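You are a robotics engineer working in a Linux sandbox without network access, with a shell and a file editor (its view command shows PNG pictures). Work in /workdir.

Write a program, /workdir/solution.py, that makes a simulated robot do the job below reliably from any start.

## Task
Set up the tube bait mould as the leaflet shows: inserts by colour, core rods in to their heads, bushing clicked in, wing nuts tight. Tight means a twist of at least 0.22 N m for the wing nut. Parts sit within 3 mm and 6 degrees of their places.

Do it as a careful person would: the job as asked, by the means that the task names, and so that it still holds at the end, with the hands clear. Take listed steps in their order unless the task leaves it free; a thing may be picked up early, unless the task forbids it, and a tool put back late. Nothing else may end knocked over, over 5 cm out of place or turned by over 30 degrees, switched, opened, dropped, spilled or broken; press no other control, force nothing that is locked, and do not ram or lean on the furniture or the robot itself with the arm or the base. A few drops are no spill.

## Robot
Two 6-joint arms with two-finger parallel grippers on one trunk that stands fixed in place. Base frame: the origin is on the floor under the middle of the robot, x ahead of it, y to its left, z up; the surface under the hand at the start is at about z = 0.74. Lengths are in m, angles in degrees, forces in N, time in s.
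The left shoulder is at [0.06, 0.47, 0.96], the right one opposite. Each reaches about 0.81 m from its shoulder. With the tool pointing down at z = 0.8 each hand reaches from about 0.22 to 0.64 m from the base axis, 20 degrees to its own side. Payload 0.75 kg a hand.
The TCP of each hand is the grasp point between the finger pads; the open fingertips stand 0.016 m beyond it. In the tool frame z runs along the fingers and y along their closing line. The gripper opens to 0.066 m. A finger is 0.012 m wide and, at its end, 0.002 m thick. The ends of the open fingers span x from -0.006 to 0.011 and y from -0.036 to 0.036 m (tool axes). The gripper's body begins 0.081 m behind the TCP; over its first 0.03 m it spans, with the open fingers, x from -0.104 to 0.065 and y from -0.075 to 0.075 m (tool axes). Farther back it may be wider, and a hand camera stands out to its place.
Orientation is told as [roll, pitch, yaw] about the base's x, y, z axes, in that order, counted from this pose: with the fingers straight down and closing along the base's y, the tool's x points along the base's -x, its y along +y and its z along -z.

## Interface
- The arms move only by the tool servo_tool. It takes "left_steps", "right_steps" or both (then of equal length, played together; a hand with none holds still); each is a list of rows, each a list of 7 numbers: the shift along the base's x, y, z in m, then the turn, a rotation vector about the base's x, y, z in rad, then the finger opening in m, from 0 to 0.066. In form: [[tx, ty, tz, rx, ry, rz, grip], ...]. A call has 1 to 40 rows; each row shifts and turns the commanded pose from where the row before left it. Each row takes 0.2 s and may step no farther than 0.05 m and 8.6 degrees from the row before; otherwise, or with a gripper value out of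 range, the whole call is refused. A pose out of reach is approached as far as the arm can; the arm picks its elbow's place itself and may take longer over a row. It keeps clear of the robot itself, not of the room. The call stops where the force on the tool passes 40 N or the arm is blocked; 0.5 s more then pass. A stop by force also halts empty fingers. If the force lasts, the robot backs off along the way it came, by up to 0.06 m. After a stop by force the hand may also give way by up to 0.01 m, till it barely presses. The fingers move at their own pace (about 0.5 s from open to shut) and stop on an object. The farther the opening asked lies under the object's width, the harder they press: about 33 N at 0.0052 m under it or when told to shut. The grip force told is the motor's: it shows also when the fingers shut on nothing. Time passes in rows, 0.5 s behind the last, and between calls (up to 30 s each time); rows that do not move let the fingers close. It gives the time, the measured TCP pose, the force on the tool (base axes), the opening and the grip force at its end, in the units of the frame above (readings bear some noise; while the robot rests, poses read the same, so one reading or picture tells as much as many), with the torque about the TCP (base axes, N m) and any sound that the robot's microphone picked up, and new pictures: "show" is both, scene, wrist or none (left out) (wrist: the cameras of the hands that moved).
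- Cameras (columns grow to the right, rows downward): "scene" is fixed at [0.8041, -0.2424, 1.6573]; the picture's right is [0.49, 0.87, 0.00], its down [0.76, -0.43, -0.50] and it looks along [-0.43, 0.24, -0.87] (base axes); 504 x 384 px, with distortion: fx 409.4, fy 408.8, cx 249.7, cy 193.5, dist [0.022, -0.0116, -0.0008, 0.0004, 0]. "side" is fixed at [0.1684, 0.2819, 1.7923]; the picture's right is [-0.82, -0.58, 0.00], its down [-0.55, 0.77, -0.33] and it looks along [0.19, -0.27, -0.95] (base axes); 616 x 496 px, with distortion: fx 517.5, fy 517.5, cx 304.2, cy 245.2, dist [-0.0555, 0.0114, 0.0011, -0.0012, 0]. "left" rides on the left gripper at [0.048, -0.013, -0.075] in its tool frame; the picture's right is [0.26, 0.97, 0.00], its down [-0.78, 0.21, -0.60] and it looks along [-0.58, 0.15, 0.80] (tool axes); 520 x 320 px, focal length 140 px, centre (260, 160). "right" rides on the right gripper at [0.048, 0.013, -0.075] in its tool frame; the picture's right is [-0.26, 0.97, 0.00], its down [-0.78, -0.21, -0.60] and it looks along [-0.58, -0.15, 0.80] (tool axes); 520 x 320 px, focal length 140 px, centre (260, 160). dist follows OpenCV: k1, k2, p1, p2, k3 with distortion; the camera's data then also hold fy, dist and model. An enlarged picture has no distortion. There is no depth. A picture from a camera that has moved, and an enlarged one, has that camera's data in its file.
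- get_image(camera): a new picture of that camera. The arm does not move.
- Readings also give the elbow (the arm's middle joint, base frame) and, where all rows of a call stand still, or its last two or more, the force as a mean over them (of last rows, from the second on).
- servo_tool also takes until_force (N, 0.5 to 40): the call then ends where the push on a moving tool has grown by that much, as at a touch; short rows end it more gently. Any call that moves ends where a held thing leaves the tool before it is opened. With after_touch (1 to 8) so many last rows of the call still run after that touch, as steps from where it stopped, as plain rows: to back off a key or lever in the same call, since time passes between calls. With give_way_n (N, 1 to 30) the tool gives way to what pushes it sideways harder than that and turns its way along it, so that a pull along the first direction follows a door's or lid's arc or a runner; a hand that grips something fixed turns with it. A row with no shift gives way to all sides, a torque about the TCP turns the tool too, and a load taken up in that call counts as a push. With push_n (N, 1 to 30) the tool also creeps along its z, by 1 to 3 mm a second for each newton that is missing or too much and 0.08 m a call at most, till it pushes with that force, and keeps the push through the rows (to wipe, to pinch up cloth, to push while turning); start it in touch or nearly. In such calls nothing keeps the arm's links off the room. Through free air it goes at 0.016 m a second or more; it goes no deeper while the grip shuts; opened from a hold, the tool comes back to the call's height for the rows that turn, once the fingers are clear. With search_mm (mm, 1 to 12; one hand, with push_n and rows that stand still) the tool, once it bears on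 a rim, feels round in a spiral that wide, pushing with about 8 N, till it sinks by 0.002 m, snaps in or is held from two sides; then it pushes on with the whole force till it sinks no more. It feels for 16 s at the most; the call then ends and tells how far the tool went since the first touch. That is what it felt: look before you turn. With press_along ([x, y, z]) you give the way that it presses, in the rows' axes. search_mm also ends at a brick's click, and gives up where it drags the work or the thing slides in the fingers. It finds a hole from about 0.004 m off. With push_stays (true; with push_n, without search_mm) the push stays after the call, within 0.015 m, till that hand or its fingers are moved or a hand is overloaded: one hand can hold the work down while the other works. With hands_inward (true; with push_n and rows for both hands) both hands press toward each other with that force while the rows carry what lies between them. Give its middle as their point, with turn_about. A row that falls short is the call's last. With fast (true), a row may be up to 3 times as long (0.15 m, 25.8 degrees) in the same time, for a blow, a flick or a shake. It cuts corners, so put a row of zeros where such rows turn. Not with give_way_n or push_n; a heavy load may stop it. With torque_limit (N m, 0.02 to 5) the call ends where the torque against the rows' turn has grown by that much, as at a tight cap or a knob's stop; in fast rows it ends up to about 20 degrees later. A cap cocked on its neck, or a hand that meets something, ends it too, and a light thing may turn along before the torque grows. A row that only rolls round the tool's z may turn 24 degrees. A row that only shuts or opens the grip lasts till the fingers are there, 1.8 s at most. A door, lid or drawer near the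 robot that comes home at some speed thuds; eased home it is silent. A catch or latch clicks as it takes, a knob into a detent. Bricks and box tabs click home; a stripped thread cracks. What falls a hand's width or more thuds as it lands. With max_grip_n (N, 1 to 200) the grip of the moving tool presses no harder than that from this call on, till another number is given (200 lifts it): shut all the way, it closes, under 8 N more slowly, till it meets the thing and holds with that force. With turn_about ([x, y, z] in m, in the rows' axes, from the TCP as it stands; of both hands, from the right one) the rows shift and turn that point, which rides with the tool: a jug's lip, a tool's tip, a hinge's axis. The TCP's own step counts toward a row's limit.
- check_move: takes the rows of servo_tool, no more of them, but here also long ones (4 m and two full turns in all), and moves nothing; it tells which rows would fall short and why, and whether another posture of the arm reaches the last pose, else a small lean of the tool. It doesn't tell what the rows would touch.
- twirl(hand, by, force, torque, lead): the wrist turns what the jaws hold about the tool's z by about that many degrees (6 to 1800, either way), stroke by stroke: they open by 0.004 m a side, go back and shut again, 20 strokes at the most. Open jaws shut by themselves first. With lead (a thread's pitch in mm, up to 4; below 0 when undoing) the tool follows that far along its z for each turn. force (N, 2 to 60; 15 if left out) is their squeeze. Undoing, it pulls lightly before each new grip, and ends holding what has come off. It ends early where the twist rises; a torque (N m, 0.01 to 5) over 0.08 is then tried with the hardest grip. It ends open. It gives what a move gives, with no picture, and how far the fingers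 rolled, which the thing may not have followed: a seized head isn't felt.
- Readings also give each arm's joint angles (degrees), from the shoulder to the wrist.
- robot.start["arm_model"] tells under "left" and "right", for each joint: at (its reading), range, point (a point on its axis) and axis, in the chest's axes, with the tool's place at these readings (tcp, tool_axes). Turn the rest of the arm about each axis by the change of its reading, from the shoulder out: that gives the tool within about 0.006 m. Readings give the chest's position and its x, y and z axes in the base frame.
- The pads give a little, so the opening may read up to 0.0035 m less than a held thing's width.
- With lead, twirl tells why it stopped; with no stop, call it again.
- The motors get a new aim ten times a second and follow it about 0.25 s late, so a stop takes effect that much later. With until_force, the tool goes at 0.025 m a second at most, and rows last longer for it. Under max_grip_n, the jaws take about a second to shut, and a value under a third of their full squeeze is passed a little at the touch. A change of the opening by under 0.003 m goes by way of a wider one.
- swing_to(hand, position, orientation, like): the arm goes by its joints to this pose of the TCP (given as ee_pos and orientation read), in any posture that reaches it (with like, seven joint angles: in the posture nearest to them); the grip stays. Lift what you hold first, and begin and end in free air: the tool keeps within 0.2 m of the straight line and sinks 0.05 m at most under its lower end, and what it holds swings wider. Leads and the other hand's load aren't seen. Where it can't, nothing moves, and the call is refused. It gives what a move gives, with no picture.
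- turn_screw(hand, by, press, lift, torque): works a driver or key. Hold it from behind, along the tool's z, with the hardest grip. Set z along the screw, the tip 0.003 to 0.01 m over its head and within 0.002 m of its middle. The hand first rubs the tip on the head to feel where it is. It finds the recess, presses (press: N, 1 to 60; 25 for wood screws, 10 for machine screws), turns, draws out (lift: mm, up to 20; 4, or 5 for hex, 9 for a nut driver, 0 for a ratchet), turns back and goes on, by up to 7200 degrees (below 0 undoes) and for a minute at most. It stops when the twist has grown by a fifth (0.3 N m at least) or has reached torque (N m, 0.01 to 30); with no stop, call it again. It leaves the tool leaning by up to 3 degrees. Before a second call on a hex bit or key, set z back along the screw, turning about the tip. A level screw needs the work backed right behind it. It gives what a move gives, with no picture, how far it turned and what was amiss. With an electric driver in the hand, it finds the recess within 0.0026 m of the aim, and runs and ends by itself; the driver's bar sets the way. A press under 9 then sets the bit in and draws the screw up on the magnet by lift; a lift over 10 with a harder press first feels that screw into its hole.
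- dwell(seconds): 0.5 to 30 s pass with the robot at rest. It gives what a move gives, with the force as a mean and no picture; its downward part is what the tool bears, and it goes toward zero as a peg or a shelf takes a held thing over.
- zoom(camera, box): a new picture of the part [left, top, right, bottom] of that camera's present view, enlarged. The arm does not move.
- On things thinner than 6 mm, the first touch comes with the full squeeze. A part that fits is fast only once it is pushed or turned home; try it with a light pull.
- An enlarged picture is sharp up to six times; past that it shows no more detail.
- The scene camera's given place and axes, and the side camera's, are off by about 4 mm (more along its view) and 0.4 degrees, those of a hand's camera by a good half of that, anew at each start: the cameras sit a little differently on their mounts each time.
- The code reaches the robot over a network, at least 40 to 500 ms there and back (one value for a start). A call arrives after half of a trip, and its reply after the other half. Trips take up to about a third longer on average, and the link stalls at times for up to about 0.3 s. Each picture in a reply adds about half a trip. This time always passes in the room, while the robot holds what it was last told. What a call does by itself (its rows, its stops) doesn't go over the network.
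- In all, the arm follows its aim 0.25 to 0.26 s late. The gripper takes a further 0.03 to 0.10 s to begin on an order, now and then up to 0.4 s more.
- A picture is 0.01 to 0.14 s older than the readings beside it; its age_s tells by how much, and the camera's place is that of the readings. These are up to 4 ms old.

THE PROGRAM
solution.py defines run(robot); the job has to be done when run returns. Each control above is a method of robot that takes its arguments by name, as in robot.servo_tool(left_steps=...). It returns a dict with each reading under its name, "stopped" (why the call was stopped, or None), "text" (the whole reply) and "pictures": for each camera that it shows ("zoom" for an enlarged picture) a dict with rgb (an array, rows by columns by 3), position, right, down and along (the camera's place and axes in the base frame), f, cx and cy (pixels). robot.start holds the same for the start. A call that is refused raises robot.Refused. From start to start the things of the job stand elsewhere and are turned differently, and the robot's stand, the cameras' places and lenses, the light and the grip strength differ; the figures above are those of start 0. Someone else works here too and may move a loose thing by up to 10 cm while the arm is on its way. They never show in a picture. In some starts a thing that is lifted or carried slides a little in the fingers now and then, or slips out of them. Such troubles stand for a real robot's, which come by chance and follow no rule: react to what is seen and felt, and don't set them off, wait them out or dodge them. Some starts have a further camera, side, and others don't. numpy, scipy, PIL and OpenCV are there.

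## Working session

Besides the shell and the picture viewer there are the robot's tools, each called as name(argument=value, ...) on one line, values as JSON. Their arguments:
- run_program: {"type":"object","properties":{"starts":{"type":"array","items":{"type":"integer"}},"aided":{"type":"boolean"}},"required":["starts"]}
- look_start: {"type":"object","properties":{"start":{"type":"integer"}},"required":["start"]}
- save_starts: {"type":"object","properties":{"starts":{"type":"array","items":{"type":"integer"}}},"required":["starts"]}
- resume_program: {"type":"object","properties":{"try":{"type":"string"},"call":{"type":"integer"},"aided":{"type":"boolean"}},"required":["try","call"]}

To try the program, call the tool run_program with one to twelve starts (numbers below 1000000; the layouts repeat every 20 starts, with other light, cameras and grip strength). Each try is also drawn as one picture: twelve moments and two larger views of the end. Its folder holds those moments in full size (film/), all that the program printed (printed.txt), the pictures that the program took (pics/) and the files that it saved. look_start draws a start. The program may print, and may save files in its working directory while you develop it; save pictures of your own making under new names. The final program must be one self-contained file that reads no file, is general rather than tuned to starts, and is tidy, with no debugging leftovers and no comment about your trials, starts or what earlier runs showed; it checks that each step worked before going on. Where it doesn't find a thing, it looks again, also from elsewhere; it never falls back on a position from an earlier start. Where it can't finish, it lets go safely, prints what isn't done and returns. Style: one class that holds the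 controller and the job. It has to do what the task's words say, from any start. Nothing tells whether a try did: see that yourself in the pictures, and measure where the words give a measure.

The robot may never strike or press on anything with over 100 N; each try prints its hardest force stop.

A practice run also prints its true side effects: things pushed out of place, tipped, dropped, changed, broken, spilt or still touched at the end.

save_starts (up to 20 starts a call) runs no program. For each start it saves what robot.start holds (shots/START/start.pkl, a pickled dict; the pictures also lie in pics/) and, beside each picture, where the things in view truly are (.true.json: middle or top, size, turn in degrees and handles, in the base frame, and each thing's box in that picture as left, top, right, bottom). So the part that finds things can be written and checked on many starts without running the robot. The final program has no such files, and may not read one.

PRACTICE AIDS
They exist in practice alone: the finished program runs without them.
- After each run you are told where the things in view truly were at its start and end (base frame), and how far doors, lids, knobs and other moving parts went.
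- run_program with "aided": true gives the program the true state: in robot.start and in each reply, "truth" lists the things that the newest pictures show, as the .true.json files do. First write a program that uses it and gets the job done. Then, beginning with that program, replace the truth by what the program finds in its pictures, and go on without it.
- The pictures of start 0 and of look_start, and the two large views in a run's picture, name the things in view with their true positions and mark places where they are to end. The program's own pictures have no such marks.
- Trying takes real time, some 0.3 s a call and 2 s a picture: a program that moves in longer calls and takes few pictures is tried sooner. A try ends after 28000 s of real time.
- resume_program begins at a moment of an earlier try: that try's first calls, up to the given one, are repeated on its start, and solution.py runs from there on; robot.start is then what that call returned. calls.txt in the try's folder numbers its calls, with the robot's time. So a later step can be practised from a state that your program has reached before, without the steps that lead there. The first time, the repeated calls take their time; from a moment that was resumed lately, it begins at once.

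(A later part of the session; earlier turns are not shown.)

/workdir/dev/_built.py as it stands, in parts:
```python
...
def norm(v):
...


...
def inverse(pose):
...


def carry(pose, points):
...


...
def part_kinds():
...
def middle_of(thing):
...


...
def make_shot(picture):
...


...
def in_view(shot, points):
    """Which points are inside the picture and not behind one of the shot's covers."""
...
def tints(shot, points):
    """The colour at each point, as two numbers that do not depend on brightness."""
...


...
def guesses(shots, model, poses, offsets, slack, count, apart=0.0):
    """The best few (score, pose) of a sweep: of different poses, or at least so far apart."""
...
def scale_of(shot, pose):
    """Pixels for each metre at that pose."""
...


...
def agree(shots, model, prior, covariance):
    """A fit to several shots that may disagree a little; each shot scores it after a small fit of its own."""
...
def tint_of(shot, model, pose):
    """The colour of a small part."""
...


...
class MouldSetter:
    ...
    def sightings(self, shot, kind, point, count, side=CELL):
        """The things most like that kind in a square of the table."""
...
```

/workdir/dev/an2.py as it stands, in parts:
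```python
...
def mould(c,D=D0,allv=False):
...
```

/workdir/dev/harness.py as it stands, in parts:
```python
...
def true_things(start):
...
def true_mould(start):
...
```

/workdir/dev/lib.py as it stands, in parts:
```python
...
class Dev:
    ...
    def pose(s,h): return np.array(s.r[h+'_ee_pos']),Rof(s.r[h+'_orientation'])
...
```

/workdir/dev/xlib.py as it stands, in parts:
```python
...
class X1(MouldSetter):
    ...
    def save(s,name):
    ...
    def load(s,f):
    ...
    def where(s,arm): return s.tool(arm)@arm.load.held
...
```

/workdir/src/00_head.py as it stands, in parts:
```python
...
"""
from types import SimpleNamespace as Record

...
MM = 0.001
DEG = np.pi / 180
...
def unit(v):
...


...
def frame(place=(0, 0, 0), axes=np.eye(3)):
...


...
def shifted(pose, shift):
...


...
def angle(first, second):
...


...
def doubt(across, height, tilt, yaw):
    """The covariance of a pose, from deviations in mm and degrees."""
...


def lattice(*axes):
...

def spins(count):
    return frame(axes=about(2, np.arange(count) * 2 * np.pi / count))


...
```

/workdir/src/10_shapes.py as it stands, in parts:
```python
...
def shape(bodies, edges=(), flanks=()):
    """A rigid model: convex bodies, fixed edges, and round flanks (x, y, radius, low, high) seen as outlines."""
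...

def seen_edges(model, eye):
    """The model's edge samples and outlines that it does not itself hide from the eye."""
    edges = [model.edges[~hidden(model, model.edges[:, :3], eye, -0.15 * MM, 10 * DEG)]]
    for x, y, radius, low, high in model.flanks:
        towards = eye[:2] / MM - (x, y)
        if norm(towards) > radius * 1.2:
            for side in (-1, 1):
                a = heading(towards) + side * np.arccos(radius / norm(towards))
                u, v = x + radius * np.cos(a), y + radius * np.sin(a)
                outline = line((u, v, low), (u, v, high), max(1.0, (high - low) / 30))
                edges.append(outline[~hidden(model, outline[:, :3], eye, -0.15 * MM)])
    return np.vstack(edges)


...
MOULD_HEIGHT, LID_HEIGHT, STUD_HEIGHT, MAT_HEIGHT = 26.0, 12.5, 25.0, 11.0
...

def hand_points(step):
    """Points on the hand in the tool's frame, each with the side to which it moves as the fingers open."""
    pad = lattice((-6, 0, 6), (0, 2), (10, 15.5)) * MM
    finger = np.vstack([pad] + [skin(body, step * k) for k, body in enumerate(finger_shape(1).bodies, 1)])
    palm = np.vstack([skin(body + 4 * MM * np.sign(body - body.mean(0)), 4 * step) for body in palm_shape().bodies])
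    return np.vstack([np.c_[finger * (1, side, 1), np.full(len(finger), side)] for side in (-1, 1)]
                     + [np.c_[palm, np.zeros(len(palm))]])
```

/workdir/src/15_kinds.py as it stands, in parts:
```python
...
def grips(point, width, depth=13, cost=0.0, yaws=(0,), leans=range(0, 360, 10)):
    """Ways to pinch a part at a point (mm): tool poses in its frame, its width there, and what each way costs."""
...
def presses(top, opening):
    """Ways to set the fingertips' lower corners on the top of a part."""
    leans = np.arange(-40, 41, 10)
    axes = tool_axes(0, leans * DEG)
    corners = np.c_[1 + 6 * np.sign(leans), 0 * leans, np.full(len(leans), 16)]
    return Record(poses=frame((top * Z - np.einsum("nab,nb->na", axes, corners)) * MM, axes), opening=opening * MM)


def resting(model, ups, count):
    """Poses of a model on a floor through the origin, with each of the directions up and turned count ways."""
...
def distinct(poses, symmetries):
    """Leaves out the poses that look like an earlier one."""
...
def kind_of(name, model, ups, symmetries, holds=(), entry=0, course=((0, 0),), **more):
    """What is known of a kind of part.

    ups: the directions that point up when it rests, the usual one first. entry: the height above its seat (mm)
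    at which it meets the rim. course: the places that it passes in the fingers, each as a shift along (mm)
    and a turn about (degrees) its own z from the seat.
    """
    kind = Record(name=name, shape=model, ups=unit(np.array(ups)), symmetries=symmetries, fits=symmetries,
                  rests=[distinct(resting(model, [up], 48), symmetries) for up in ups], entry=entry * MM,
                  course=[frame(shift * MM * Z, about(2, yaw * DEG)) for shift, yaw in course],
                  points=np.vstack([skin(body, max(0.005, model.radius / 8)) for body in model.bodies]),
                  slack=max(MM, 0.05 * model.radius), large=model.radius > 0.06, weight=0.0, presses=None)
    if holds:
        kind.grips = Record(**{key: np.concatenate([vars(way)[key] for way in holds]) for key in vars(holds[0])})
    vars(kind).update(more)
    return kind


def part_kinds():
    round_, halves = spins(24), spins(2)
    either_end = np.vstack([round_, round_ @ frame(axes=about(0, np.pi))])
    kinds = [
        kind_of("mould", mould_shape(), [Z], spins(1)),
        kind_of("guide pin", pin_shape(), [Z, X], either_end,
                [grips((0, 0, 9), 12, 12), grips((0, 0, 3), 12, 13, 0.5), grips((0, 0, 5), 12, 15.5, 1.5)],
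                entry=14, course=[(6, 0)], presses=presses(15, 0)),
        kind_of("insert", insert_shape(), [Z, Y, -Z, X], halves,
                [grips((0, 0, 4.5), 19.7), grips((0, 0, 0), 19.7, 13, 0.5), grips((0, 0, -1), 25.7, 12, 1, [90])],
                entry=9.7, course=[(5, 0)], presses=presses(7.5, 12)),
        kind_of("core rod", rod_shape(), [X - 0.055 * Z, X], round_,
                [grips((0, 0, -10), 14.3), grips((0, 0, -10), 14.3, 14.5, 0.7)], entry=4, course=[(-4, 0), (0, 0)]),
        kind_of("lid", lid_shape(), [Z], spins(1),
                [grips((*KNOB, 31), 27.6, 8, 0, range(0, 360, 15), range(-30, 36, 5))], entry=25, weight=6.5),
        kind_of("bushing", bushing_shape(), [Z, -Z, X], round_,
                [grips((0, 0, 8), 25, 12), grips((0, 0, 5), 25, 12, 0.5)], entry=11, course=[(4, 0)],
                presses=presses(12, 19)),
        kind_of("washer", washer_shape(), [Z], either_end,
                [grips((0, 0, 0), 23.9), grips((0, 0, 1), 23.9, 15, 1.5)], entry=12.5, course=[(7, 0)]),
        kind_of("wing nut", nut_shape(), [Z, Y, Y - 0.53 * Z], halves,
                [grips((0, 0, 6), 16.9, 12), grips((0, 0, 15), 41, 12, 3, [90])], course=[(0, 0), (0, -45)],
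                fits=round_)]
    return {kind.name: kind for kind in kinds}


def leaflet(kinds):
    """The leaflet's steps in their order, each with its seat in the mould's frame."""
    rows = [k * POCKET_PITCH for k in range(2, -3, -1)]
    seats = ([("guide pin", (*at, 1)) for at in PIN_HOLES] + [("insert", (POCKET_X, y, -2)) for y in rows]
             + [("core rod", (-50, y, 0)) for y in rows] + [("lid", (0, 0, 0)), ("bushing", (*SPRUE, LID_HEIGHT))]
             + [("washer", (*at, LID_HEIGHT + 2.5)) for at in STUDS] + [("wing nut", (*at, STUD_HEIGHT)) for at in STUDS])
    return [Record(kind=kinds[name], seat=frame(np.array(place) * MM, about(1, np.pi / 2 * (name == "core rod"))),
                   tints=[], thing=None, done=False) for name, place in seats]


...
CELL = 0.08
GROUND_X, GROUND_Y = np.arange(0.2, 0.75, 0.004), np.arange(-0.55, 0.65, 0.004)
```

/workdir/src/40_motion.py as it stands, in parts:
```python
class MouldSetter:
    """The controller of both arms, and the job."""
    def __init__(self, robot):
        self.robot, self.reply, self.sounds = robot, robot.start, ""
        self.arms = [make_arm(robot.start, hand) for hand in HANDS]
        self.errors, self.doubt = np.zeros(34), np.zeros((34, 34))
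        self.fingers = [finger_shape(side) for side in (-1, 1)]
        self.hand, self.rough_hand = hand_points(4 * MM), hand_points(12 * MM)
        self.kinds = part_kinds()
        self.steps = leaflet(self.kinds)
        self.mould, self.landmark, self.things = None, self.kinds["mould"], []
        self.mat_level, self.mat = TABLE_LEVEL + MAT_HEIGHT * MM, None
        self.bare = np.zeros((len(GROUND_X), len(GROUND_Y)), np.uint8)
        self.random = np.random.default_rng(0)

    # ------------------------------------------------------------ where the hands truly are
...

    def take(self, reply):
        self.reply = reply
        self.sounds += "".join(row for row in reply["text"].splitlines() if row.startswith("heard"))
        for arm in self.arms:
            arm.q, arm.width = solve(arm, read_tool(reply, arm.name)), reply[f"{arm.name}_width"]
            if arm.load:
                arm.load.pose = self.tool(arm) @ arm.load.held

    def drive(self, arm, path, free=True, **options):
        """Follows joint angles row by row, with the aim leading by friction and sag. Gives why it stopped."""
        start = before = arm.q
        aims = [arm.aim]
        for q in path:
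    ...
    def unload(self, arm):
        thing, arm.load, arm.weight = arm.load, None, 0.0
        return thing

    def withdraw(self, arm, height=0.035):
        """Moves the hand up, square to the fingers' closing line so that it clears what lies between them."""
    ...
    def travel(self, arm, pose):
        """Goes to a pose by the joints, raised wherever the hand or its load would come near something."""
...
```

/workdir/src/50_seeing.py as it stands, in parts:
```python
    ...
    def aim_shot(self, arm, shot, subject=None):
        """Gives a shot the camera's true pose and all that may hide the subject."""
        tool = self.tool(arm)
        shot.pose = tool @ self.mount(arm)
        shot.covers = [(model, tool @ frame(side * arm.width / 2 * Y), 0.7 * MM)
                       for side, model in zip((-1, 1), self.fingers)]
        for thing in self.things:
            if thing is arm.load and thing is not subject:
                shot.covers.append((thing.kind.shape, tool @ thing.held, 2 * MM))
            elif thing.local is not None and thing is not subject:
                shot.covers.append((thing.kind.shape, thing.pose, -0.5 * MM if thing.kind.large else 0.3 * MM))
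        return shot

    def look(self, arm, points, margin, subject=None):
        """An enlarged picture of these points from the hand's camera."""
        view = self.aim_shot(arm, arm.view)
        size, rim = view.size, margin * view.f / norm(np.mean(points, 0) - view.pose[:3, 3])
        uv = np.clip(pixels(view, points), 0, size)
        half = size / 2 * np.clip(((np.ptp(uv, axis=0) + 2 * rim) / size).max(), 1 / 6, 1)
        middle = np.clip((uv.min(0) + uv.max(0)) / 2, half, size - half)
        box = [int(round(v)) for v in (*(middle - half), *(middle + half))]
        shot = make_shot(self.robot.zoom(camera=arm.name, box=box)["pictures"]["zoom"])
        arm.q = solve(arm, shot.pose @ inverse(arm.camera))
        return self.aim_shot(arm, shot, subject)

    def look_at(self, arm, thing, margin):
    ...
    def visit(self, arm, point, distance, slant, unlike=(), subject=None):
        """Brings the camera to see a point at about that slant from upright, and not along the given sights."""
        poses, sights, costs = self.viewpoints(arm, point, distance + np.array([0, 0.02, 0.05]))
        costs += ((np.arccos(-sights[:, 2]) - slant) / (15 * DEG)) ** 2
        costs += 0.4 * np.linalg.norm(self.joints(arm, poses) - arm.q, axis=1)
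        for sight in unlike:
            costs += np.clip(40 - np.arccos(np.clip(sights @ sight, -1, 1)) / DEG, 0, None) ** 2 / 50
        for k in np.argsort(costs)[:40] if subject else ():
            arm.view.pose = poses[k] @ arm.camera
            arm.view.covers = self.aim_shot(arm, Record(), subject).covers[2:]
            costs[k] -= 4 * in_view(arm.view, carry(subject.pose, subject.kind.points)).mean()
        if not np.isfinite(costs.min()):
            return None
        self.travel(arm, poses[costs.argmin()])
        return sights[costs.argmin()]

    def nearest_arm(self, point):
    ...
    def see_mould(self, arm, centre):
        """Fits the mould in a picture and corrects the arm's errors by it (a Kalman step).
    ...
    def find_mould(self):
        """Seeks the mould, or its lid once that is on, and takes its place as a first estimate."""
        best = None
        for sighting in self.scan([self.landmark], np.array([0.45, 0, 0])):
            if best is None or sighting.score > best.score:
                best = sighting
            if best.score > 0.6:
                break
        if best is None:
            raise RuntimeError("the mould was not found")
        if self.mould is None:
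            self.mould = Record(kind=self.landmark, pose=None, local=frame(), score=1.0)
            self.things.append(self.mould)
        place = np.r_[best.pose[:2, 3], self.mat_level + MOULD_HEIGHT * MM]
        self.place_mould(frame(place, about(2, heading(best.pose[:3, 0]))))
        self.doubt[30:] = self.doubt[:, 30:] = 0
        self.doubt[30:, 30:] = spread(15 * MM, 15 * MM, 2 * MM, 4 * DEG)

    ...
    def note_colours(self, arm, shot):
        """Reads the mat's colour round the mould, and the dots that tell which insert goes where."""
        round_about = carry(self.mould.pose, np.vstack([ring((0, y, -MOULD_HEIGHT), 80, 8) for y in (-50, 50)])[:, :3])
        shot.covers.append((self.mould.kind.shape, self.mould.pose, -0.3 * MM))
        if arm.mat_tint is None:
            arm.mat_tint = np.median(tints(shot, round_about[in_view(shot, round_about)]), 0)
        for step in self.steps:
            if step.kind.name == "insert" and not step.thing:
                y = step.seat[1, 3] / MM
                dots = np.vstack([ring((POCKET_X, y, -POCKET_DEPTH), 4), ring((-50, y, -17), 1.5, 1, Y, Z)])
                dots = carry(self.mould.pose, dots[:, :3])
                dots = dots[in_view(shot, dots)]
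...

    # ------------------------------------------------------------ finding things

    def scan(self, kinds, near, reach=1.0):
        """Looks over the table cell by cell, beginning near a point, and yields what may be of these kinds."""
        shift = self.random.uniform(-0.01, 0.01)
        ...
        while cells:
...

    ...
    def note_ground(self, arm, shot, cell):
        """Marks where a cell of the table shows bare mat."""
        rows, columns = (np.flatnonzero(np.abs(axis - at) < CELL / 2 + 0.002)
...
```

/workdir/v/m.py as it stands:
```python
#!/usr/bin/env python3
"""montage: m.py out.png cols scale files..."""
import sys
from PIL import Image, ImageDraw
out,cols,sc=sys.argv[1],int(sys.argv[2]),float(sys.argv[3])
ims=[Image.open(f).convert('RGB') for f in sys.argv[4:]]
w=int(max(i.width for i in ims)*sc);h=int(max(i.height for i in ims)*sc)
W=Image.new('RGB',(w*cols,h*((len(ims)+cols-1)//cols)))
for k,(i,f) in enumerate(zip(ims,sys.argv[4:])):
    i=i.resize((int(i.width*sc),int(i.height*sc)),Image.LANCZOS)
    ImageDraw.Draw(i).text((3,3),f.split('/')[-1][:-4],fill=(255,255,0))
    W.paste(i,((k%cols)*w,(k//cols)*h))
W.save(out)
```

```bash
cd /workdir/dev; cat > t17.py <<'E'
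from harness import *
d=sys.argv[1]; st=int(d.rsplit('start',1)[1])
V,tiles=pickle.load(open(d+'/tiles.pkl','rb'))
J=MouldSetter.__new__(MouldSetter); vars(J).update(V); J.kinds=part_kinds()
M=true_mould(st); off=J.mould.pose[:3,3]-M[:3,3]
T=[(t['name'],np.array(t['centre'])) for t in true_things(st)]+[('wing nut',M[:3,3]+[-.075,.335,0]),('wing nut',M[:3,3]+[.085,.14,0])]
t=time.time(); F=[]; print(len(tiles))
for name,cell,v in tiles:
    s=Record(**v); s.image=cv2.GaussianBlur(s.rgb.astype(np.float32),(0,0),.7)+30; s.maps={}
    for k in J.kinds.values():
        if not k.large:
            for f in J.sightings(s,k,cell,3): f.cell=cell; f.f=s.f; F.append(f)
print(time.time()-t)
for k in J.kinds.values():
    if k.large: continue
    G=sorted([f for f in F if f.kind is k],key=lambda f:-f.score); out=[]; kept=[]
    for f in G:
        m=middle_of(f)
        if any(norm((m-o)[:2])<.012 for o in kept): continue
        kept.append(m); n,c=min(T,key=lambda a:norm((a[1]-m+off)[:2])); dd=norm((c-m+off)[:2])
        ok=k.name.split()[-1] in n and dd<.025
        onm=(np.abs(carry(inverse(J.mould.pose),m)[:2])<(.06,.11)).all()
        if ok or len(kept)<=14: out.append(f"{'*' if ok else ''}{f.score:.2f}/{f.likeness:.2f}"+(f'({dd*1000:.0f})' if ok else '(M)' if onm else f'({n.split()[-1]})' if dd<.04 else ''))
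    print(k.name,' '.join(out))
im=np.dstack([J.bare*255]*3).astype(np.uint8); Image.fromarray(cv2.resize(im,None,fx=3,fy=3,interpolation=0)).save(f'/workdir/v/bare{st}.png')
E
(python t17.py ../runs/028_start4 > /tmp/a4 &  python t17.py ../runs/028_start6 > /tmp/a6; wait); cat /tmp/a4 /tmp/a6; cd ..; python v/m.py v/a.png 1 1 v/bare4.png v/bare6.png
```

```text
77
109.66884422302246
guide pin 0.83/0.93(nut) *0.81/0.76(2) 0.80/0.70(nut) 0.75/0.67(M) 0.75/0.60(bushing) *0.72/0.67(8) 0.72/0.61 0.71/0.40(nut) 0.68/0.41(nut) 0.67/0.78 0.67/0.55 0.67/0.67 0.67/0.68(M) 0.67/0.47 *0.39/0.36(14)
insert *0.86/0.72(3) *0.84/0.63(2) *0.84/0.68(3) *0.83/0.69(3) 0.73/0.63(M) 0.72/0.56 0.68/0.53 0.67/0.51(rod) 0.66/0.58 0.66/0.56(rod) 0.64/0.64(rod) 0.63/0.43(M) *0.63/0.65(4) 0.63/0.58(M) *0.48/0.48(13) *0.48/0.34(16) *0.43/0.39(12) *0.41/0.19(20) *0.35/0.34(14) *0.33/0.37(20) *0.32/0.27(24) *0.29/0.25(22) *0.28/0.15(23) *0.28/0.27(19) *0.27/0.28(19) *0.25/0.27(18) *0.25/0.11(24) *0.22/0.26(18) *0.22/0.22(22)
core rod *0.85/0.65(3) *0.84/0.62(3) *0.84/0.62(3) *0.83/0.65(1) *0.82/0.62(2) 0.68/0.53 0.68/0.58(rod) 0.68/0.54 *0.65/0.52(20) 0.64/0.55 0.64/0.56 0.64/0.59 0.63/0.52 *0.62/0.54(21) *0.60/0.49(21) *0.59/0.50(22) *0.56/0.46(20) *0.53/0.48(20) *0.53/0.36(20)
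bushing *0.83/0.76(1) 0.64/0.51(nut) 0.63/0.40(M) 0.59/0.34(rod) 0.57/0.43(insert) 0.57/0.59(insert) 0.56/0.61(washer) 0.56/0.40(insert) 0.56/0.53(washer) 0.55/0.37(insert) 0.54/0.30(rod) 0.54/0.35 0.54/0.35 0.53/0.51(pin) *0.51/0.39(13) *0.28/0.15(20) *0.25/0.12(19) *0.19/0.18(17)
washer *0.86/0.67(2) 0.82/0.83(bushing) *0.81/0.82(2) 0.65/0.41(nut) 0.62/0.51(nut) 0.61/0.47(M) 0.59/0.29 0.58/0.26 0.58/0.34(insert) 0.57/0.49(M) 0.57/0.34(rod) 0.56/0.38(rod) 0.55/0.39(rod) 0.55/0.32 *0.29/0.17(22)
wing nut *0.80/0.70(9) *0.77/0.77(2) 0.66/0.44(rod) 0.65/0.54 0.62/0.50 0.61/0.47(M) 0.60/0.47(bushing) 0.58/0.54(M) 0.58/0.40 0.58/0.45 0.57/0.43(rod) 0.57/0.34(M) 0.57/0.44(rod) 0.57/0.50(M) *0.53/0.40(16) *0.48/0.35(16) *0.42/0.32(21) *0.39/0.30(21) *0.35/0.32(16) *0.28/0.33(14)
77
110.7254388332367
guide pin 0.78/0.82(nut) *0.77/0.64(3) *0.76/0.56(1) 0.75/0.64 0.74/0.61 0.72/0.66(nut) 0.71/0.87(washer) 0.70/0.77(insert) 0.68/0.40(insert) 0.66/0.65(insert) 0.66/0.48(insert) 0.65/0.55(rod) 0.65/0.70(M) 0.65/0.47(insert) *0.28/0.24(20) *0.22/0.10(18)
insert *0.79/0.63(1) *0.76/0.50(5) *0.76/0.63(4) *0.69/0.66(1) 0.66/0.50(rod) *0.63/0.65(0) 0.63/0.56(M) 0.61/0.40(rod) 0.61/0.60(rod) *0.61/0.61(12) 0.60/0.49 0.59/0.67 0.59/0.43(rod) 0.59/0.60(rod) *0.51/0.33(17) *0.44/0.24(19) *0.33/0.36(22) *0.29/0.29(20) *0.29/0.28(20) *0.28/0.17(20) *0.25/0.30(17) *0.24/0.28(22) *0.22/0.23(24) *0.19/0.15(18)
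core rod *0.83/0.65(1) *0.83/0.68(3) *0.83/0.61(2) *0.82/0.62(3) *0.82/0.69(3) 0.71/0.54 0.70/0.57 0.65/0.53(M) *0.62/0.57(18) 0.61/0.59(M) 0.60/0.58(M) *0.60/0.57(18) 0.59/0.45(M) 0.58/0.50 *0.58/0.46(16) *0.57/0.45(19) *0.56/0.44(20) *0.53/0.46(22) *0.48/0.41(20) *0.38/0.32(19)
bushing *0.83/0.88(1) 0.59/0.54(insert) 0.59/0.33(insert) 0.58/0.32(rod) 0.57/0.58(nut) 0.57/0.34(rod) 0.57/0.36(M) 0.56/0.51(washer) 0.55/0.43(insert) 0.54/0.31(rod) 0.53/0.51(lid) 0.53/0.56(nut) 0.52/0.52(rod) 0.52/0.32(rod)
washer *0.86/0.65(3) *0.80/0.79(2) 0.74/0.77(bushing) 0.64/0.65(nut) 0.61/0.48(insert) 0.60/0.39(rod) 0.59/0.49(insert) 0.57/0.43(lid) 0.57/0.37(insert) 0.55/0.47(insert) 0.54/0.31(rod) 0.54/0.37(rod) 0.53/0.37(rod) 0.53/0.47(M) *0.24/0.12(21)
wing nut *0.81/0.76(6) *0.81/0.71(3) 0.59/0.39(rod) 0.58/0.33(M) 0.57/0.35 0.57/0.52(M) 0.57/0.44(rod) 0.56/0.52(M) 0.55/0.44(rod) 0.55/0.37(rod) 0.54/0.37(insert) 0.54/0.36 0.54/0.44(bushing) 0.54/0.32(M) *0.46/0.36(15) *0.42/0.25(21) *0.31/0.31(15) *0.26/0.22(11) *0.25/0.26(16) *0.25/0.26(19)
```

View /workdir/v/a.png

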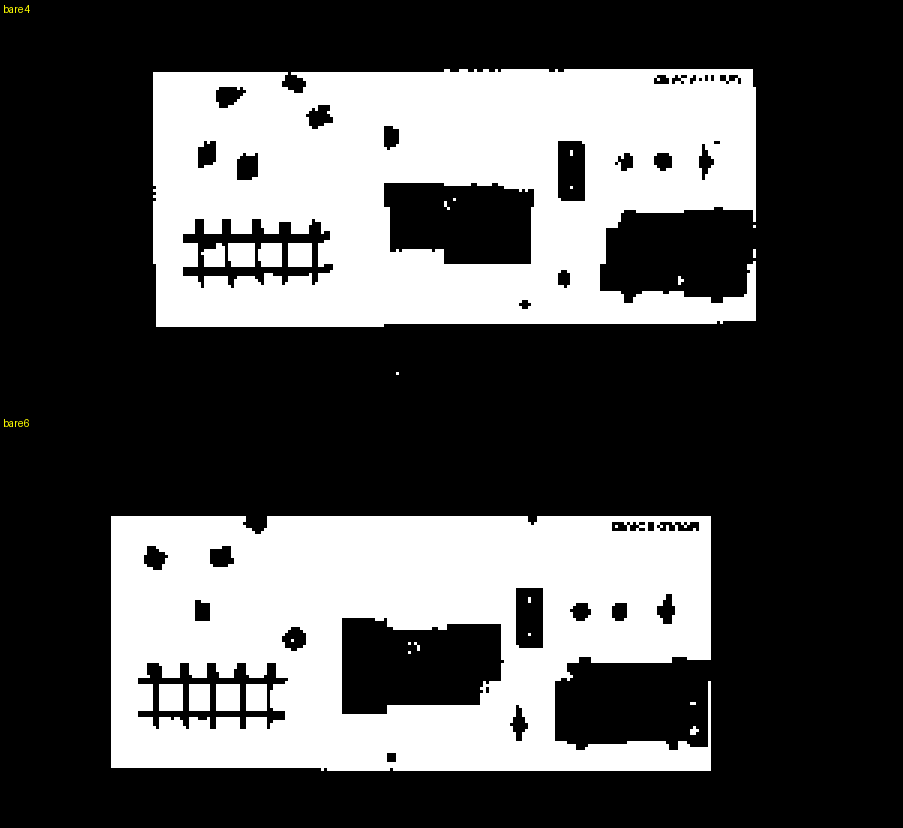

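```bash
cd /workdir; grep -v -e '^\[[0-9]*\] cal' -e settle runs/026_start1/log.txt | cut -c1-200 | tail -42
```

```text
[108]     get_image stopped: None | taken
[108] TRUE sprue bushing [0.47, 0.001, 0.791] -103.0 0 [0.78, 0.803]
[109] find bushing [-0.5 -0.2 -0. ]mm [-0.14  0.04 -0.  ]deg 0.69 125 [473.    1.3 790.4]
[113] push 3 [-0.2  0.7  4. ]mm [ 0.08 -0.16  0.18]deg [1.7 1.8 3.3] None
[114] push 0 [-0.1  0.8  2.3]mm [ 0.28 -0.24 -0.15]deg [-0.6 -0.3  4.7] None
[115]     servo_tool stopped: None | heard: snap
[115] push -3 [0.9 1.7 2. ]mm [ 0.29 -0.34 -0.06]deg [ -9.9 -12.7   4. ] None
[116] push -6 [1.1 2.  1.6]mm [ 0.3  -0.54  0.05]deg [ 1.4  4.1 11.8] None
[117] push -9 [1.3 2.2 1.6]mm [ 0.32 -0.73 -0.05]deg [-10.8 -12.9  12.2] None
[118] push -12 [1.5 2.5 1.3]mm [ 0.51 -0.72  0.01]deg [-6.5 -5.8 16.3] None
[119] push -16 [2.1 3.2 1.4]mm [ 0.81 -0.9   0.12]deg [-2.  -0.8 18.3] None
[120] push -20 [3.2 4.1 1.5]mm [ 0.93 -1.29  0.06]deg [-5.2 -4.7 20.3] None
[121] push -25 [ 3.9  6.7 -2.7]mm [ 1.25 -1.76  0.57]deg [ -9.5 -10.6  18.4] None
[122] push -30 [ 4.3  7.8 -2.9]mm [ 1.46 -2.04  0.34]deg [-5.8 -3.7 22.1] None
[122] clock: 256.5
left_ee_pos: [0.2917, 0.4701, 1.0035]
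left_orientation: [-0.6, 0.0, -1.6]
left_force: [0.0, -0.4, -0.6]
left_ft_torque: [-0.05, 0.01, 0.0]
left_width: 0.0503
left_grasp_force: 0.0
left_joint angles: [-0.6, -23.1, 0.0, 123.9, 0.6, 79.3, -2.3]
left_elbow: [-0.0022, 0.4695, 1.2571]
right_ee_pos: [0.4734, 0.002, 0.8131]
right_orientation: [-1.1, -21.0, 3.9]
right_force: [-5.8, -3.7, 22.1]
right_ft_torque: [-0.38, 0.04, -0.19]
right_width: 0.0183
right_grasp_force: 2.4
right_joint angles: [54.0, 59.4, 0.0, 42.6, -18.2, 66.2, 55.9]
right_elbow: [0.2282, -0.2342, 1.0605]
right joints allow a turn about the tool's z of: [120.0, -230.0]
chest position: [-0.0004, -0.0001, 0.96]
chest axes: [[1.0, 0.0, 0.0005], [0.0, 1.0, 0.0001], [-0.0005, -0.0001, 1.0]]
[122] ['stopped', 'text', 'clock', 'left_ee_pos', 'left_orientation', 'left_force', 'left_ft_torque', 'left_width', 'left_grasp_force', 'left_joint angles', 'left_elbow', 'right_ee_pos', 'right_orient
[124]     get_image stopped: None | taken
[124] TRUE sprue bushing [0.47, 0.001, 0.79] -101.0 0 [0.779, 0.802]
[126] find bushing [-0.2 -0.7 -0.9]mm [0.12 0.15 0.  ]deg 0.67 125 [472.8   0.6 789.6]
```

```bash
cd /workdir; for r in 022 023 024 025; do echo == $r; grep -i -e wing -e stroke -e roll -e torq -e tight runs/${r}_start1/log.txt | cut -c1-170 | tail -22; done
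```

```text
== 022
== 023
== 024
== 025
```

```bash
cd /workdir; grep -l -w wing runs/*/log.txt; f=$(grep -l -w wing runs/*/log.txt | tail -1); grep -v -e '^\[[0-9]*\] cal' -e settle -e '\] go ' $f | cut -c1-150 | tail -60
```

```text
runs/018_start1/log.txt
runs/019_start1/log.txt
runs/020_start1/log.txt
[44] find nut [ 0.9 -0.4  0.3]mm [-0.04 -0.   -0.02]deg 0.64 142 [365.1 334.4 758.1]
[51] grab nut width 15.7 F 32.9 [ 0.3 -2.4 -0.5] [ 0.   0.2 -0. ]mm [ 0.06  0.13 -0.13]deg
[52] lift [ 0.7  0.2 -4.8] 15.7
[53] inhand nut [ 0.8 -0.3  0.5]mm [-1.67 -0.43 -0.73]deg 0.65 97 held [ 5.9 -0.6 17.2] axis [-0.014  0.028  1.   ] w 15.7
[56] inhand nut [-0.2  0.2  0.1]mm [-0.06 -0.35  0.16]deg 0.66 96 held [ 6.  -0.5 17. ] axis [-0.003 -0.004  1.   ] w 15.7
[58] press -2 rel [-0.4 84.6 23.8] F [-2.9  3.6  4.2] w 15.8 None
[59] rot [-0.8 84.5 23.8]
[60] inhand nut [ 0.1 -0.  -0.1]mm [-0.16  0.37 -0.23]deg 0.66 106 held [ 6.  -0.6 17.1] axis [0.005 0.003 1.   ] w 15.8
[61] pull [-2.5 85.1 23.6] [  7.7  -9.5 -11.2]
[63] lift [ 0.5 -0.9 -3.8] 30.0
[64] wing 120 [-2.4 85.3 24.5] 0.81
[65] views 123
```

```bash
cd /workdir; f=runs/019_start1/log.txt; grep -v -e '^\[[0-9]*\] cal' -e settle -e '\] go ' $f | cut -c1-170 | tail -50; ls runs/02[0-5]_start1/ | head -40
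```

```text
[147] -3 roll -3.4 tq -0.017 [0.17, 0.2, 0.01] w 22.8 d [ 0.1 -0.2 -0.3]
[148] -6 roll -7.1 tq -0.052 [0.1, 0.2, 0.03] w 22.7 d [ 0.8  0.1 -0.3]
[149] -3 roll -4.6 tq -0.005 [-0.11, -0.17, 0.02] w 22.7 d [-0.4  0.2 -0.4]
[150] 0 roll -1.9 tq -0.068 [-0.04, -0.03, 0.07] w 22.8 d [-0.3  0.1 -0.4]
[151] 1.5 roll -0.3 tq -0.092 [-0.12, -0.09, 0.09] w 23.1 d [-0.1  0.3 -0.4]
[152] 3.0 roll 0.6 tq -0.191 [-0.19, -0.1, 0.18] w 23.6 d [-0.1  0.5 -0.4]
[153] 4.5 roll 1.2 tq -0.318 [-0.3, -0.07, 0.28] w 24.0 d [-0.1  0.5 -0.4]
[154] 6.0 roll 3.0 tq -0.330 [-0.26, -0.14, 0.32] w 23.9 d [ 0.   0.7 -0.5]
[155] 7.5 roll 4.6 tq -0.361 [-0.3, -0.13, 0.34] w 24.3 d [ 0.2  0.8 -0.5]
[156] 9.0 roll 5.3 tq -0.441 [-0.39, -0.08, 0.39] w 24.3 d [ 0.3  1.  -0.5]
[157] 10.5 roll 6.5 tq -0.521 [-0.37, -0.08, 0.48] w 24.2 d [ 0.3  1.1 -0.5]
[158] 12.0 roll 8.3 tq -0.464 [-0.07, 0.18, 0.43] w 24.2 d [ 0.4  1.2 -0.6]
[159] 15.0 roll 11.2 tq -0.453 [-0.42, -0.1, 0.4] w 25.3 d [ 0.4  1.7 -0.5]
[160] 18.0 roll 13.5 tq -0.524 [-0.41, -0.07, 0.47] w 25.3 d [ 0.6  2.  -0.6]
[161] 21.0 roll 16.5 tq -0.608 [-0.16, 0.22, 0.55] w 25.9 d [ 1.   2.3 -0.6]
[162] 24.0 roll 21.7 tq -0.141 [0.09, 0.13, 0.14] w 24.4 d [ 1.8  4.6 -0.9]
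[163] 27.0 roll 25.2 tq -0.113 [0.09, 0.09, 0.12] w 24.6 d [ 2.3  5.1 -0.9]
[164] 30.0 roll 27.8 tq -0.248 [-0.05, 0.16, 0.21] w 24.8 d [ 2.8  5.3 -1. ]
[165] 22.0 roll 21.8 tq 0.014 [-0.1, -0.08, -0.02] w 24.0 d [ 3.3  5.5 -0.8]
[166]     servo_tool stopped: stopped in row 3 (left hand): the held thing left the tool; the commanded pose is now the measured one | stopped in row 3 (left hand): the h
[166] 14.0 roll 12.7 tq -0.028 [0.18, 0.18, 0.03] w 23.3 d [ 0.7  2.3 -0.6]
[167] 6.0 roll 5.7 tq 0.019 [-0.14, -0.1, -0.03] w 22.7 d [ 3.6  5.  -0.6]
[169] wing 91 [ 0.7 85.  17.8] 0.85
[170]     get_image stopped: None | taken
[170] TRUE tube mould lid [0.436, -0.001, 0.798] -90.0 0 [0.777, 0.819]
runs/020_start1/:
044_findnut.png
053_handnut.png
056_handnut.png
060_handnut.png
064_wing.png
calls.pkl
calls.txt
film
film.png
log.txt
pics
printed.txt
solution.py

runs/021_start1/:
069_findbushing.png
078_handbushing.png
081_handbushing.png
090_handbushing.png
094_findbushing.png
109_findbushing.png
bush.pkl
bushrel.pkl
calls.pkl
calls.txt
film
film.png
log.txt
pics
printed.txt
solution.py

runs/022_start1/:
112_findbushing.png
120_handbushing.png
122_handbushing.png
124_handbushing.png
calls.pkl
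calls.txt
```

```bash
cd /workdir; python - <<'E'
s=open('src/50_seeing.py').read()
a=s.index('    # ------------------------------------------------------------ finding things')
s=s[:a]
s=s.replace('''        for thing in self.things:
            if thing is arm.load and thing is not subject:
                shot.covers.append((thing.kind.shape, tool @ thing.held, 2 * MM))
            elif thing.local is not None and thing is not subject:
                shot.covers.append((thing.kind.shape, thing.pose, -0.5 * MM if thing.kind.large else 0.3 * MM))
''','''        if arm.load:
            arm.load.pose = tool @ arm.load.held
        for thing in self.things:
            if thing is not subject:
                margin = 2.0 if thing is arm.load else -0.5 if thing.kind.large else 0.3
                shot.covers.append((thing.kind.shape, thing.pose, margin * MM))
''')
s=s.replace('''        shot = make_shot(self.robot.zoom(camera=arm.name, box=box)["pictures"]["zoom"])
''','''        shot = make_shot(self.listen(self.robot.zoom(camera=arm.name, box=box))["pictures"]["zoom"])
''')
s=s.replace("np.array([0, 0.02, 0.05]))","np.array([0, 0.02, 0.05, 0.1]))")
s=s.replace('''        if not np.isfinite(costs.min()):
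            return None
        self.travel(arm, poses[costs.argmin()])
''','''        self.travel(arm, poses[cheapest(costs, "no place to look from")])
''')
s=s.replace('''            self.travel(arm, poses[costs.argmin()])
            postures''','''            self.travel(arm, poses[cheapest(costs, "no place to see the mould from")])
            postures''')
s=s.replace('''            if best.score > 0.6:
''','''            if best.score > 0.75:
''')
s=s.replace('''        if best is None:
            raise''','''        if best is None or best.score < 0.55:
            raise''')
s=s.replace('''            if step.kind.name == "insert" and not step.thing:''','''            if step.kind.name == "insert" and self.mat is None:''')
s=s.replace('''        shot.covers.append((self.mould.kind.shape, self.mould.pose, -0.3 * MM))
''','''        shot.covers.append((self.mould.kind.shape, self.mould.pose, -0.3 * MM))
''')
s=s.replace("Record(kind=self.landmark, pose=None, local=frame(), score=1.0)","Record(kind=self.landmark, pose=None, local=frame())")
open('src/50_seeing.py','w').write(s)

s=open('src/40_motion.py').read()
s=s.replace('''    def take(self, reply):
        self.reply = reply
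        self.sounds += "".join(row for row in reply["text"].splitlines() if row.startswith("heard"))
''','''    def listen(self, reply):
        self.sounds += "".join(row for row in reply["text"].splitlines() if row.startswith("heard"))
        return reply

    def take(self, reply):
        self.reply = self.listen(reply)
''')
s=s.replace('''        self.random = np.random.default_rng(0)
''','''        self.sighted, self.mishaps, self.mould_misses = [], 0, 0
        self.random = np.random.default_rng(0)
''')
s=s.replace('''        thing, arm.load, arm.weight = arm.load, None, 0.0
        return thing
''','''        thing, arm.load, arm.weight = arm.load, None, 0.0
        thing.sure = False
        return thing
''')
open('src/40_motion.py','w').write(s)

s=open('src/00_head.py').read()
s=s.replace('''def spins(count):''','''def cheapest(costs, complaint):
    """The index of the least cost; it is an error if all are infinite."""
    if not np.isfinite(np.min(costs, initial=np.inf)):
        raise RuntimeError(complaint)
    return np.unravel_index(costs.argmin(), costs.shape)


def spins(count):''')
s=s.replace('''from types import''','''from itertools import chain as in_turn
from types import''')
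open('src/00_head.py','w').write(s)

s=open('src/10_shapes.py').read()
s=s.replace('''def seen_edges(model, eye):''','''def inside(model, points, margin):
    return (points @ model.planes[..., :3].transpose(0, 2, 1) + model.planes[:, None, :, 3] < margin).all(2).any(0)


def seen_edges(model, eye):''').replace('\n\n\n\ndef hand_points','\n\n\ndef hand_points')
open('src/10_shapes.py','w').write(s)
E
cat > src/55_finding.py <<'E'
    # ------------------------------------------------------------ finding things

    def scan(self, kinds, near, reach=1.0):
        """Looks over the table cell by cell, beginning near a point, and yields what may be of these kinds."""
        shift = self.random.uniform(-0.01, 0.01)
        cells = lattice(np.arange(0.27, 0.7, CELL) + shift, np.arange(-0.48, 0.6, CELL) + shift, [self.mat_level])
        cells = cells[np.linalg.norm((cells - near)[:, :2], axis=1) < reach]
        square = lattice((-0.5, 0, 0.5), (-0.5, 0, 0.5), [0]) * CELL
        while len(cells):
            first = cells[np.linalg.norm(cells - near, axis=1).argmin()]
            point = cells[np.linalg.norm(cells - first, axis=1) < 2.5 * CELL].mean(0)
            arm = self.nearest_arm(point)
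            self.visit(arm, point, 0.27, self.random.uniform(0, 15) * DEG)
            view = self.aim_shot(arm, arm.view)
            view.covers = view.covers[:2]
            seen = np.array([angle(view.pose[:3, 3] - cell, Z) < 36 * DEG and in_view(view, cell + 1.3 * square).all()
                             for cell in cells])
            seen[np.linalg.norm(cells - point, axis=1).argmin()] |= not seen.any()
            found = []
            for kind in [kind for kind in kinds if kind.large]:
                wide = self.look(arm, point + 8 * square, 0)
                rough = [thing for cell in cells[seen] for thing in self.sightings(wide, kind, cell, 1)]
                for thing in sorted(rough, key=lambda thing: -thing.score)[:2]:
                    found += self.sightings(self.look_at(arm, thing, 0.02), kind, middle_of(thing), 2, 0.03)
            small = [kind for kind in kinds if not kind.large]
            for cell in cells[seen] if small else ():
                tile = self.look(arm, cell + square, 0.03)
                found += [thing for kind in small for thing in self.sightings(tile, kind, cell, 3)]
                if self.mat is None:
                    self.note_ground(arm, tile, cell)
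            cells = cells[~seen]
            yield from sorted(found, key=lambda thing: -thing.score)

    def sightings(self, shot, kind, point, count, side=CELL):
        """The things most like that kind in a square of the table, or on the mould if that stands there."""
        shot.covers = shot.covers[:2]
        steps = np.arange(-side / 2, side / 2 + kind.slack, kind.slack)
        levels, found = [self.mat_level], []
        if self.mat is not None and self.near_mould(point):
            levels.append(self.mould.pose[2, 3] + LID_HEIGHT * MM * (self.landmark is not self.mould.kind))
        for rank, level in lattice(range(len(kind.rests)), levels):
            for _, pose in guesses([shot], kind.shape, shifted(kind.rests[int(rank)], np.r_[point[:2], level]),
                                   lattice(steps, steps, [0]), kind.slack, count, 0 if kind.large else 0.02):
                fitted = fit([shot], kind.shape, pose, doubt(6, 6, 3 if kind.large else 1, 6),
                             coarse=1.5 * kind.slack * scale_of(shot, pose), fine=1.0)
                if fitted.score > 0.3:
                    found.append(Record(kind=kind, pose=fitted.pose, score=fitted.score - 0.05 * (rank > 0), local=None,
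                                        tint=tint_of(shot, kind.shape, fitted.pose), sure=False))
        return found

    def note_ground(self, arm, shot, cell):
        """Marks where a cell of the table shows bare mat."""
        near = np.abs(GROUND - cell[:2]).max(2) < CELL / 2 + 2 * MM
        points = np.c_[GROUND[near], np.full(near.sum(), self.mat_level)]
        alike = np.linalg.norm(tints(shot, points) - arm.mat_tint, axis=1) < 0.1
        self.bare[near] = np.where(in_view(shot, points), alike, self.bare[near])

    def near_mould(self, point):
        return (np.abs(carry(inverse(self.mould.pose), point)[:2]) < (0.09, 0.14)).all()

    def examine(self, thing):
        """Fixes a thing's pose from two close views, in whatever way it lies. Tells whether it is there."""
        kind, model, shots, sights = thing.kind, thing.kind.shape, [], []
        arm = self.nearest_arm(middle_of(thing))
        for slant in (25 * DEG, 40 * DEG):
            sights.append(self.visit(arm, middle_of(thing), 0.11 + model.radius, slant, sights, thing))
            if self.near_mould(middle_of(thing)):
                self.see_mould(arm, middle_of(thing))
            shots.append(self.look_at(arm, thing, 0.022))
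        best = agree(shots, model, thing.pose, doubt(3, 4, 4, 6))
        searches = [(np.vstack(kind.rests), 1.2 * kind.slack, 20, 0.8), (kind.tumbles, 1.6 * kind.slack, 8, 0.72)]
        for poses, slack, reach, enough in searches:
            if best.score < enough:
                poses = frame(middle_of(thing) - poses[:, :3, :3] @ model.middle, poses[:, :3, :3])
                steps = np.arange(-reach, reach + 1) * slack
                for _, pose in guesses(shots, model, poses, lattice(steps, steps, steps[np.abs(steps) < 0.02]), slack, 8):
                    found = agree(shots, model, pose, doubt(3, 3, 8, 8))
                    if found.score > best.score + 0.02:
                        best = found
        thing.score, thing.sure = best.score, best.score > kind.proof
        if thing.sure:
            thing.pose, thing.tint = best.pose, np.mean([tint_of(shot, model, best.pose) for shot in shots], 0)
        return thing.sure

    def is_taken(self, thing):
        """Whether the room that a sighting needs is filled by a thing that is known already."""
        points = carry(thing.pose, thing.kind.points)
        return any(inside(other.kind.shape, carry(inverse(other.pose), points),
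                          -MM if other.kind.large else 4 * MM).mean() > 0.3 for other in self.things)

    def suits(self, thing, step):
        """Whether a thing is of the step's kind and, if the mould shows a colour for it, of that colour."""
        if thing.kind is not step.kind or not step.tints:
            return thing.kind is step.kind
        dots = [other for other in self.steps if other.tints]
        nearest = min(dots, key=lambda other: angle(np.median(other.tints, 0), thing.tint))
        return nearest is step and norm(thing.tint) > 0.4 * norm(np.median(step.tints, 0))

    def find(self, step, near=None):
        """Gives the step its part: one sighted before, one near the place where it was lost, or any on the table."""
        middle = self.mould.pose[:3, 3]
        sources = [self.sighted if near is None else self.scan([step.kind], near, 0.17),
                   self.scan([step.kind], middle if near is None else near), self.scan([step.kind], middle)]
        for source, least in zip(sources, (0.55, 0.55, 0.45)):
            doubtful = []
            for thing in source:
                if thing.score > least and self.suits(thing, step):
                    doubtful.append(thing)
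                    if thing.score > 0.75 and self.adopt(doubtful.pop(), step):
                        return
            doubtful = [thing for thing in doubtful if not self.is_taken(thing)]
            if any(self.adopt(thing, step) for thing in sorted(doubtful, key=lambda thing: -thing.score)[:10]):
                return
        raise LookupError(f"no {step.kind.name} was found")

    def adopt(self, thing, step):
        if self.is_taken(thing) or not self.examine(thing) or self.is_taken(thing) or not self.suits(thing, step):
            thing.score = 0
            return False
        step.thing = thing
        self.things.append(thing)
        return True

    def take_stock(self):
        """Maps the mat and finds every part, the larger first, so that no piece of one is taken for a small one."""
        kinds = sorted({step.kind.name: step.kind for step in self.steps}.values(), key=lambda kind: -kind.shape.radius)
        self.sighted = sorted(self.scan(kinds, np.array([0.45, -0.5, 0])), key=lambda thing: -thing.score)
        _, labels, sizes, _ = cv2.connectedComponentsWithStats(self.bare, connectivity=4)
        self.bare = (labels == 1 + sizes[1:, cv2.CC_STAT_AREA].argmax()).astype(np.uint8)
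        self.mat = cv2.boxPoints(cv2.minAreaRect(GROUND[self.bare > 0].astype(np.float32))).astype(float)
        for kind in kinds:
            steps = [step for step in self.steps if step.kind is kind]
            for step in steps:
                self.find(step)
            if not steps[0].tints:
                things = sorted((step.thing for step in steps), key=lambda thing: thing.pose[1, 3])
                for step, thing in zip(sorted(steps, key=lambda step: (self.mould.pose @ step.seat)[1, 3]), things):
                    step.thing = thing

E
python - <<'E'
s=open('/workdir/src/15_kinds.py').read()
s=s.replace('''GROUND_X, GROUND_Y = np.arange(0.2, 0.75, 0.004), np.arange(-0.55, 0.65, 0.004)
''','''GROUND = np.stack(np.meshgrid(np.arange(0.2, 0.75, 0.004), np.arange(-0.55, 0.65, 0.004), indexing="ij"), -1)
''')
s=s.replace('''    kind = Record(name=name, shape=model,''','''    leanings = np.unique(unit(lattice(*[range(-2, 3)] * 3)).round(3), axis=0)
    kind = Record(name=name, shape=model,''')
s=s.replace('''entry=entry * MM,
''','''entry=entry * MM,
                  tumbles=distinct(resting(model, leanings[leanings.any(1)], 20), symmetries[::3]),
''')
s=s.replace("weight=0.0, presses=None)","weight=0.0, proof=0.6,\n                  inward=-Z, presses=None)")
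s=s.replace('''    return Record(poses=frame((top * Z - np.einsum("nab,nb->na", axes, corners)) * MM, axes), opening=opening * MM)''','''    return Record(poses=frame((top * Z - np.einsum("nab,nb->na", axes, corners)) * MM, axes),
                  widths=np.full(len(axes), opening * MM))''')
s=s.replace('''entry=4, course=[(-4, 0), (0, 0)]),''','''entry=4, course=[(-4, 0), (0, 0)],
                inward=X, presses=grips((0, 0, -25), 0, leans=(60, 75, 90, 105, 120))),''')
s=s.replace("tints=[], thing=None, done=False)","tints=[], thing=None, presses=0, done=False)")
open('/workdir/src/15_kinds.py','w').write(s)
s=open('/workdir/src/40_motion.py').read()
s=s.replace("np.zeros((len(GROUND_X), len(GROUND_Y)), np.uint8)","np.zeros(GROUND.shape[:2], np.uint8)")
open('/workdir/src/40_motion.py','w').write(s)
s=open('/workdir/src/00_head.py').read()
s=s.replace("from itertools import chain as in_turn\n","")
open('/workdir/src/00_head.py','w').write(s)
E
cd dev; python -c "
from harness import *
t=time.time(); K=part_kinds(); print(time.time()-t,[(k.name,len(k.tumbles)) for k in K.values()]); print(len(hand_points(.004)),len(hand_points(.012)))"
```

```text
5.412268161773682 [('mould', 1960), ('guide pin', 245), ('insert', 1960), ('core rod', 490), ('lid', 1960), ('bushing', 490), ('washer', 245), ('wing nut', 1960)]
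1424 262
```

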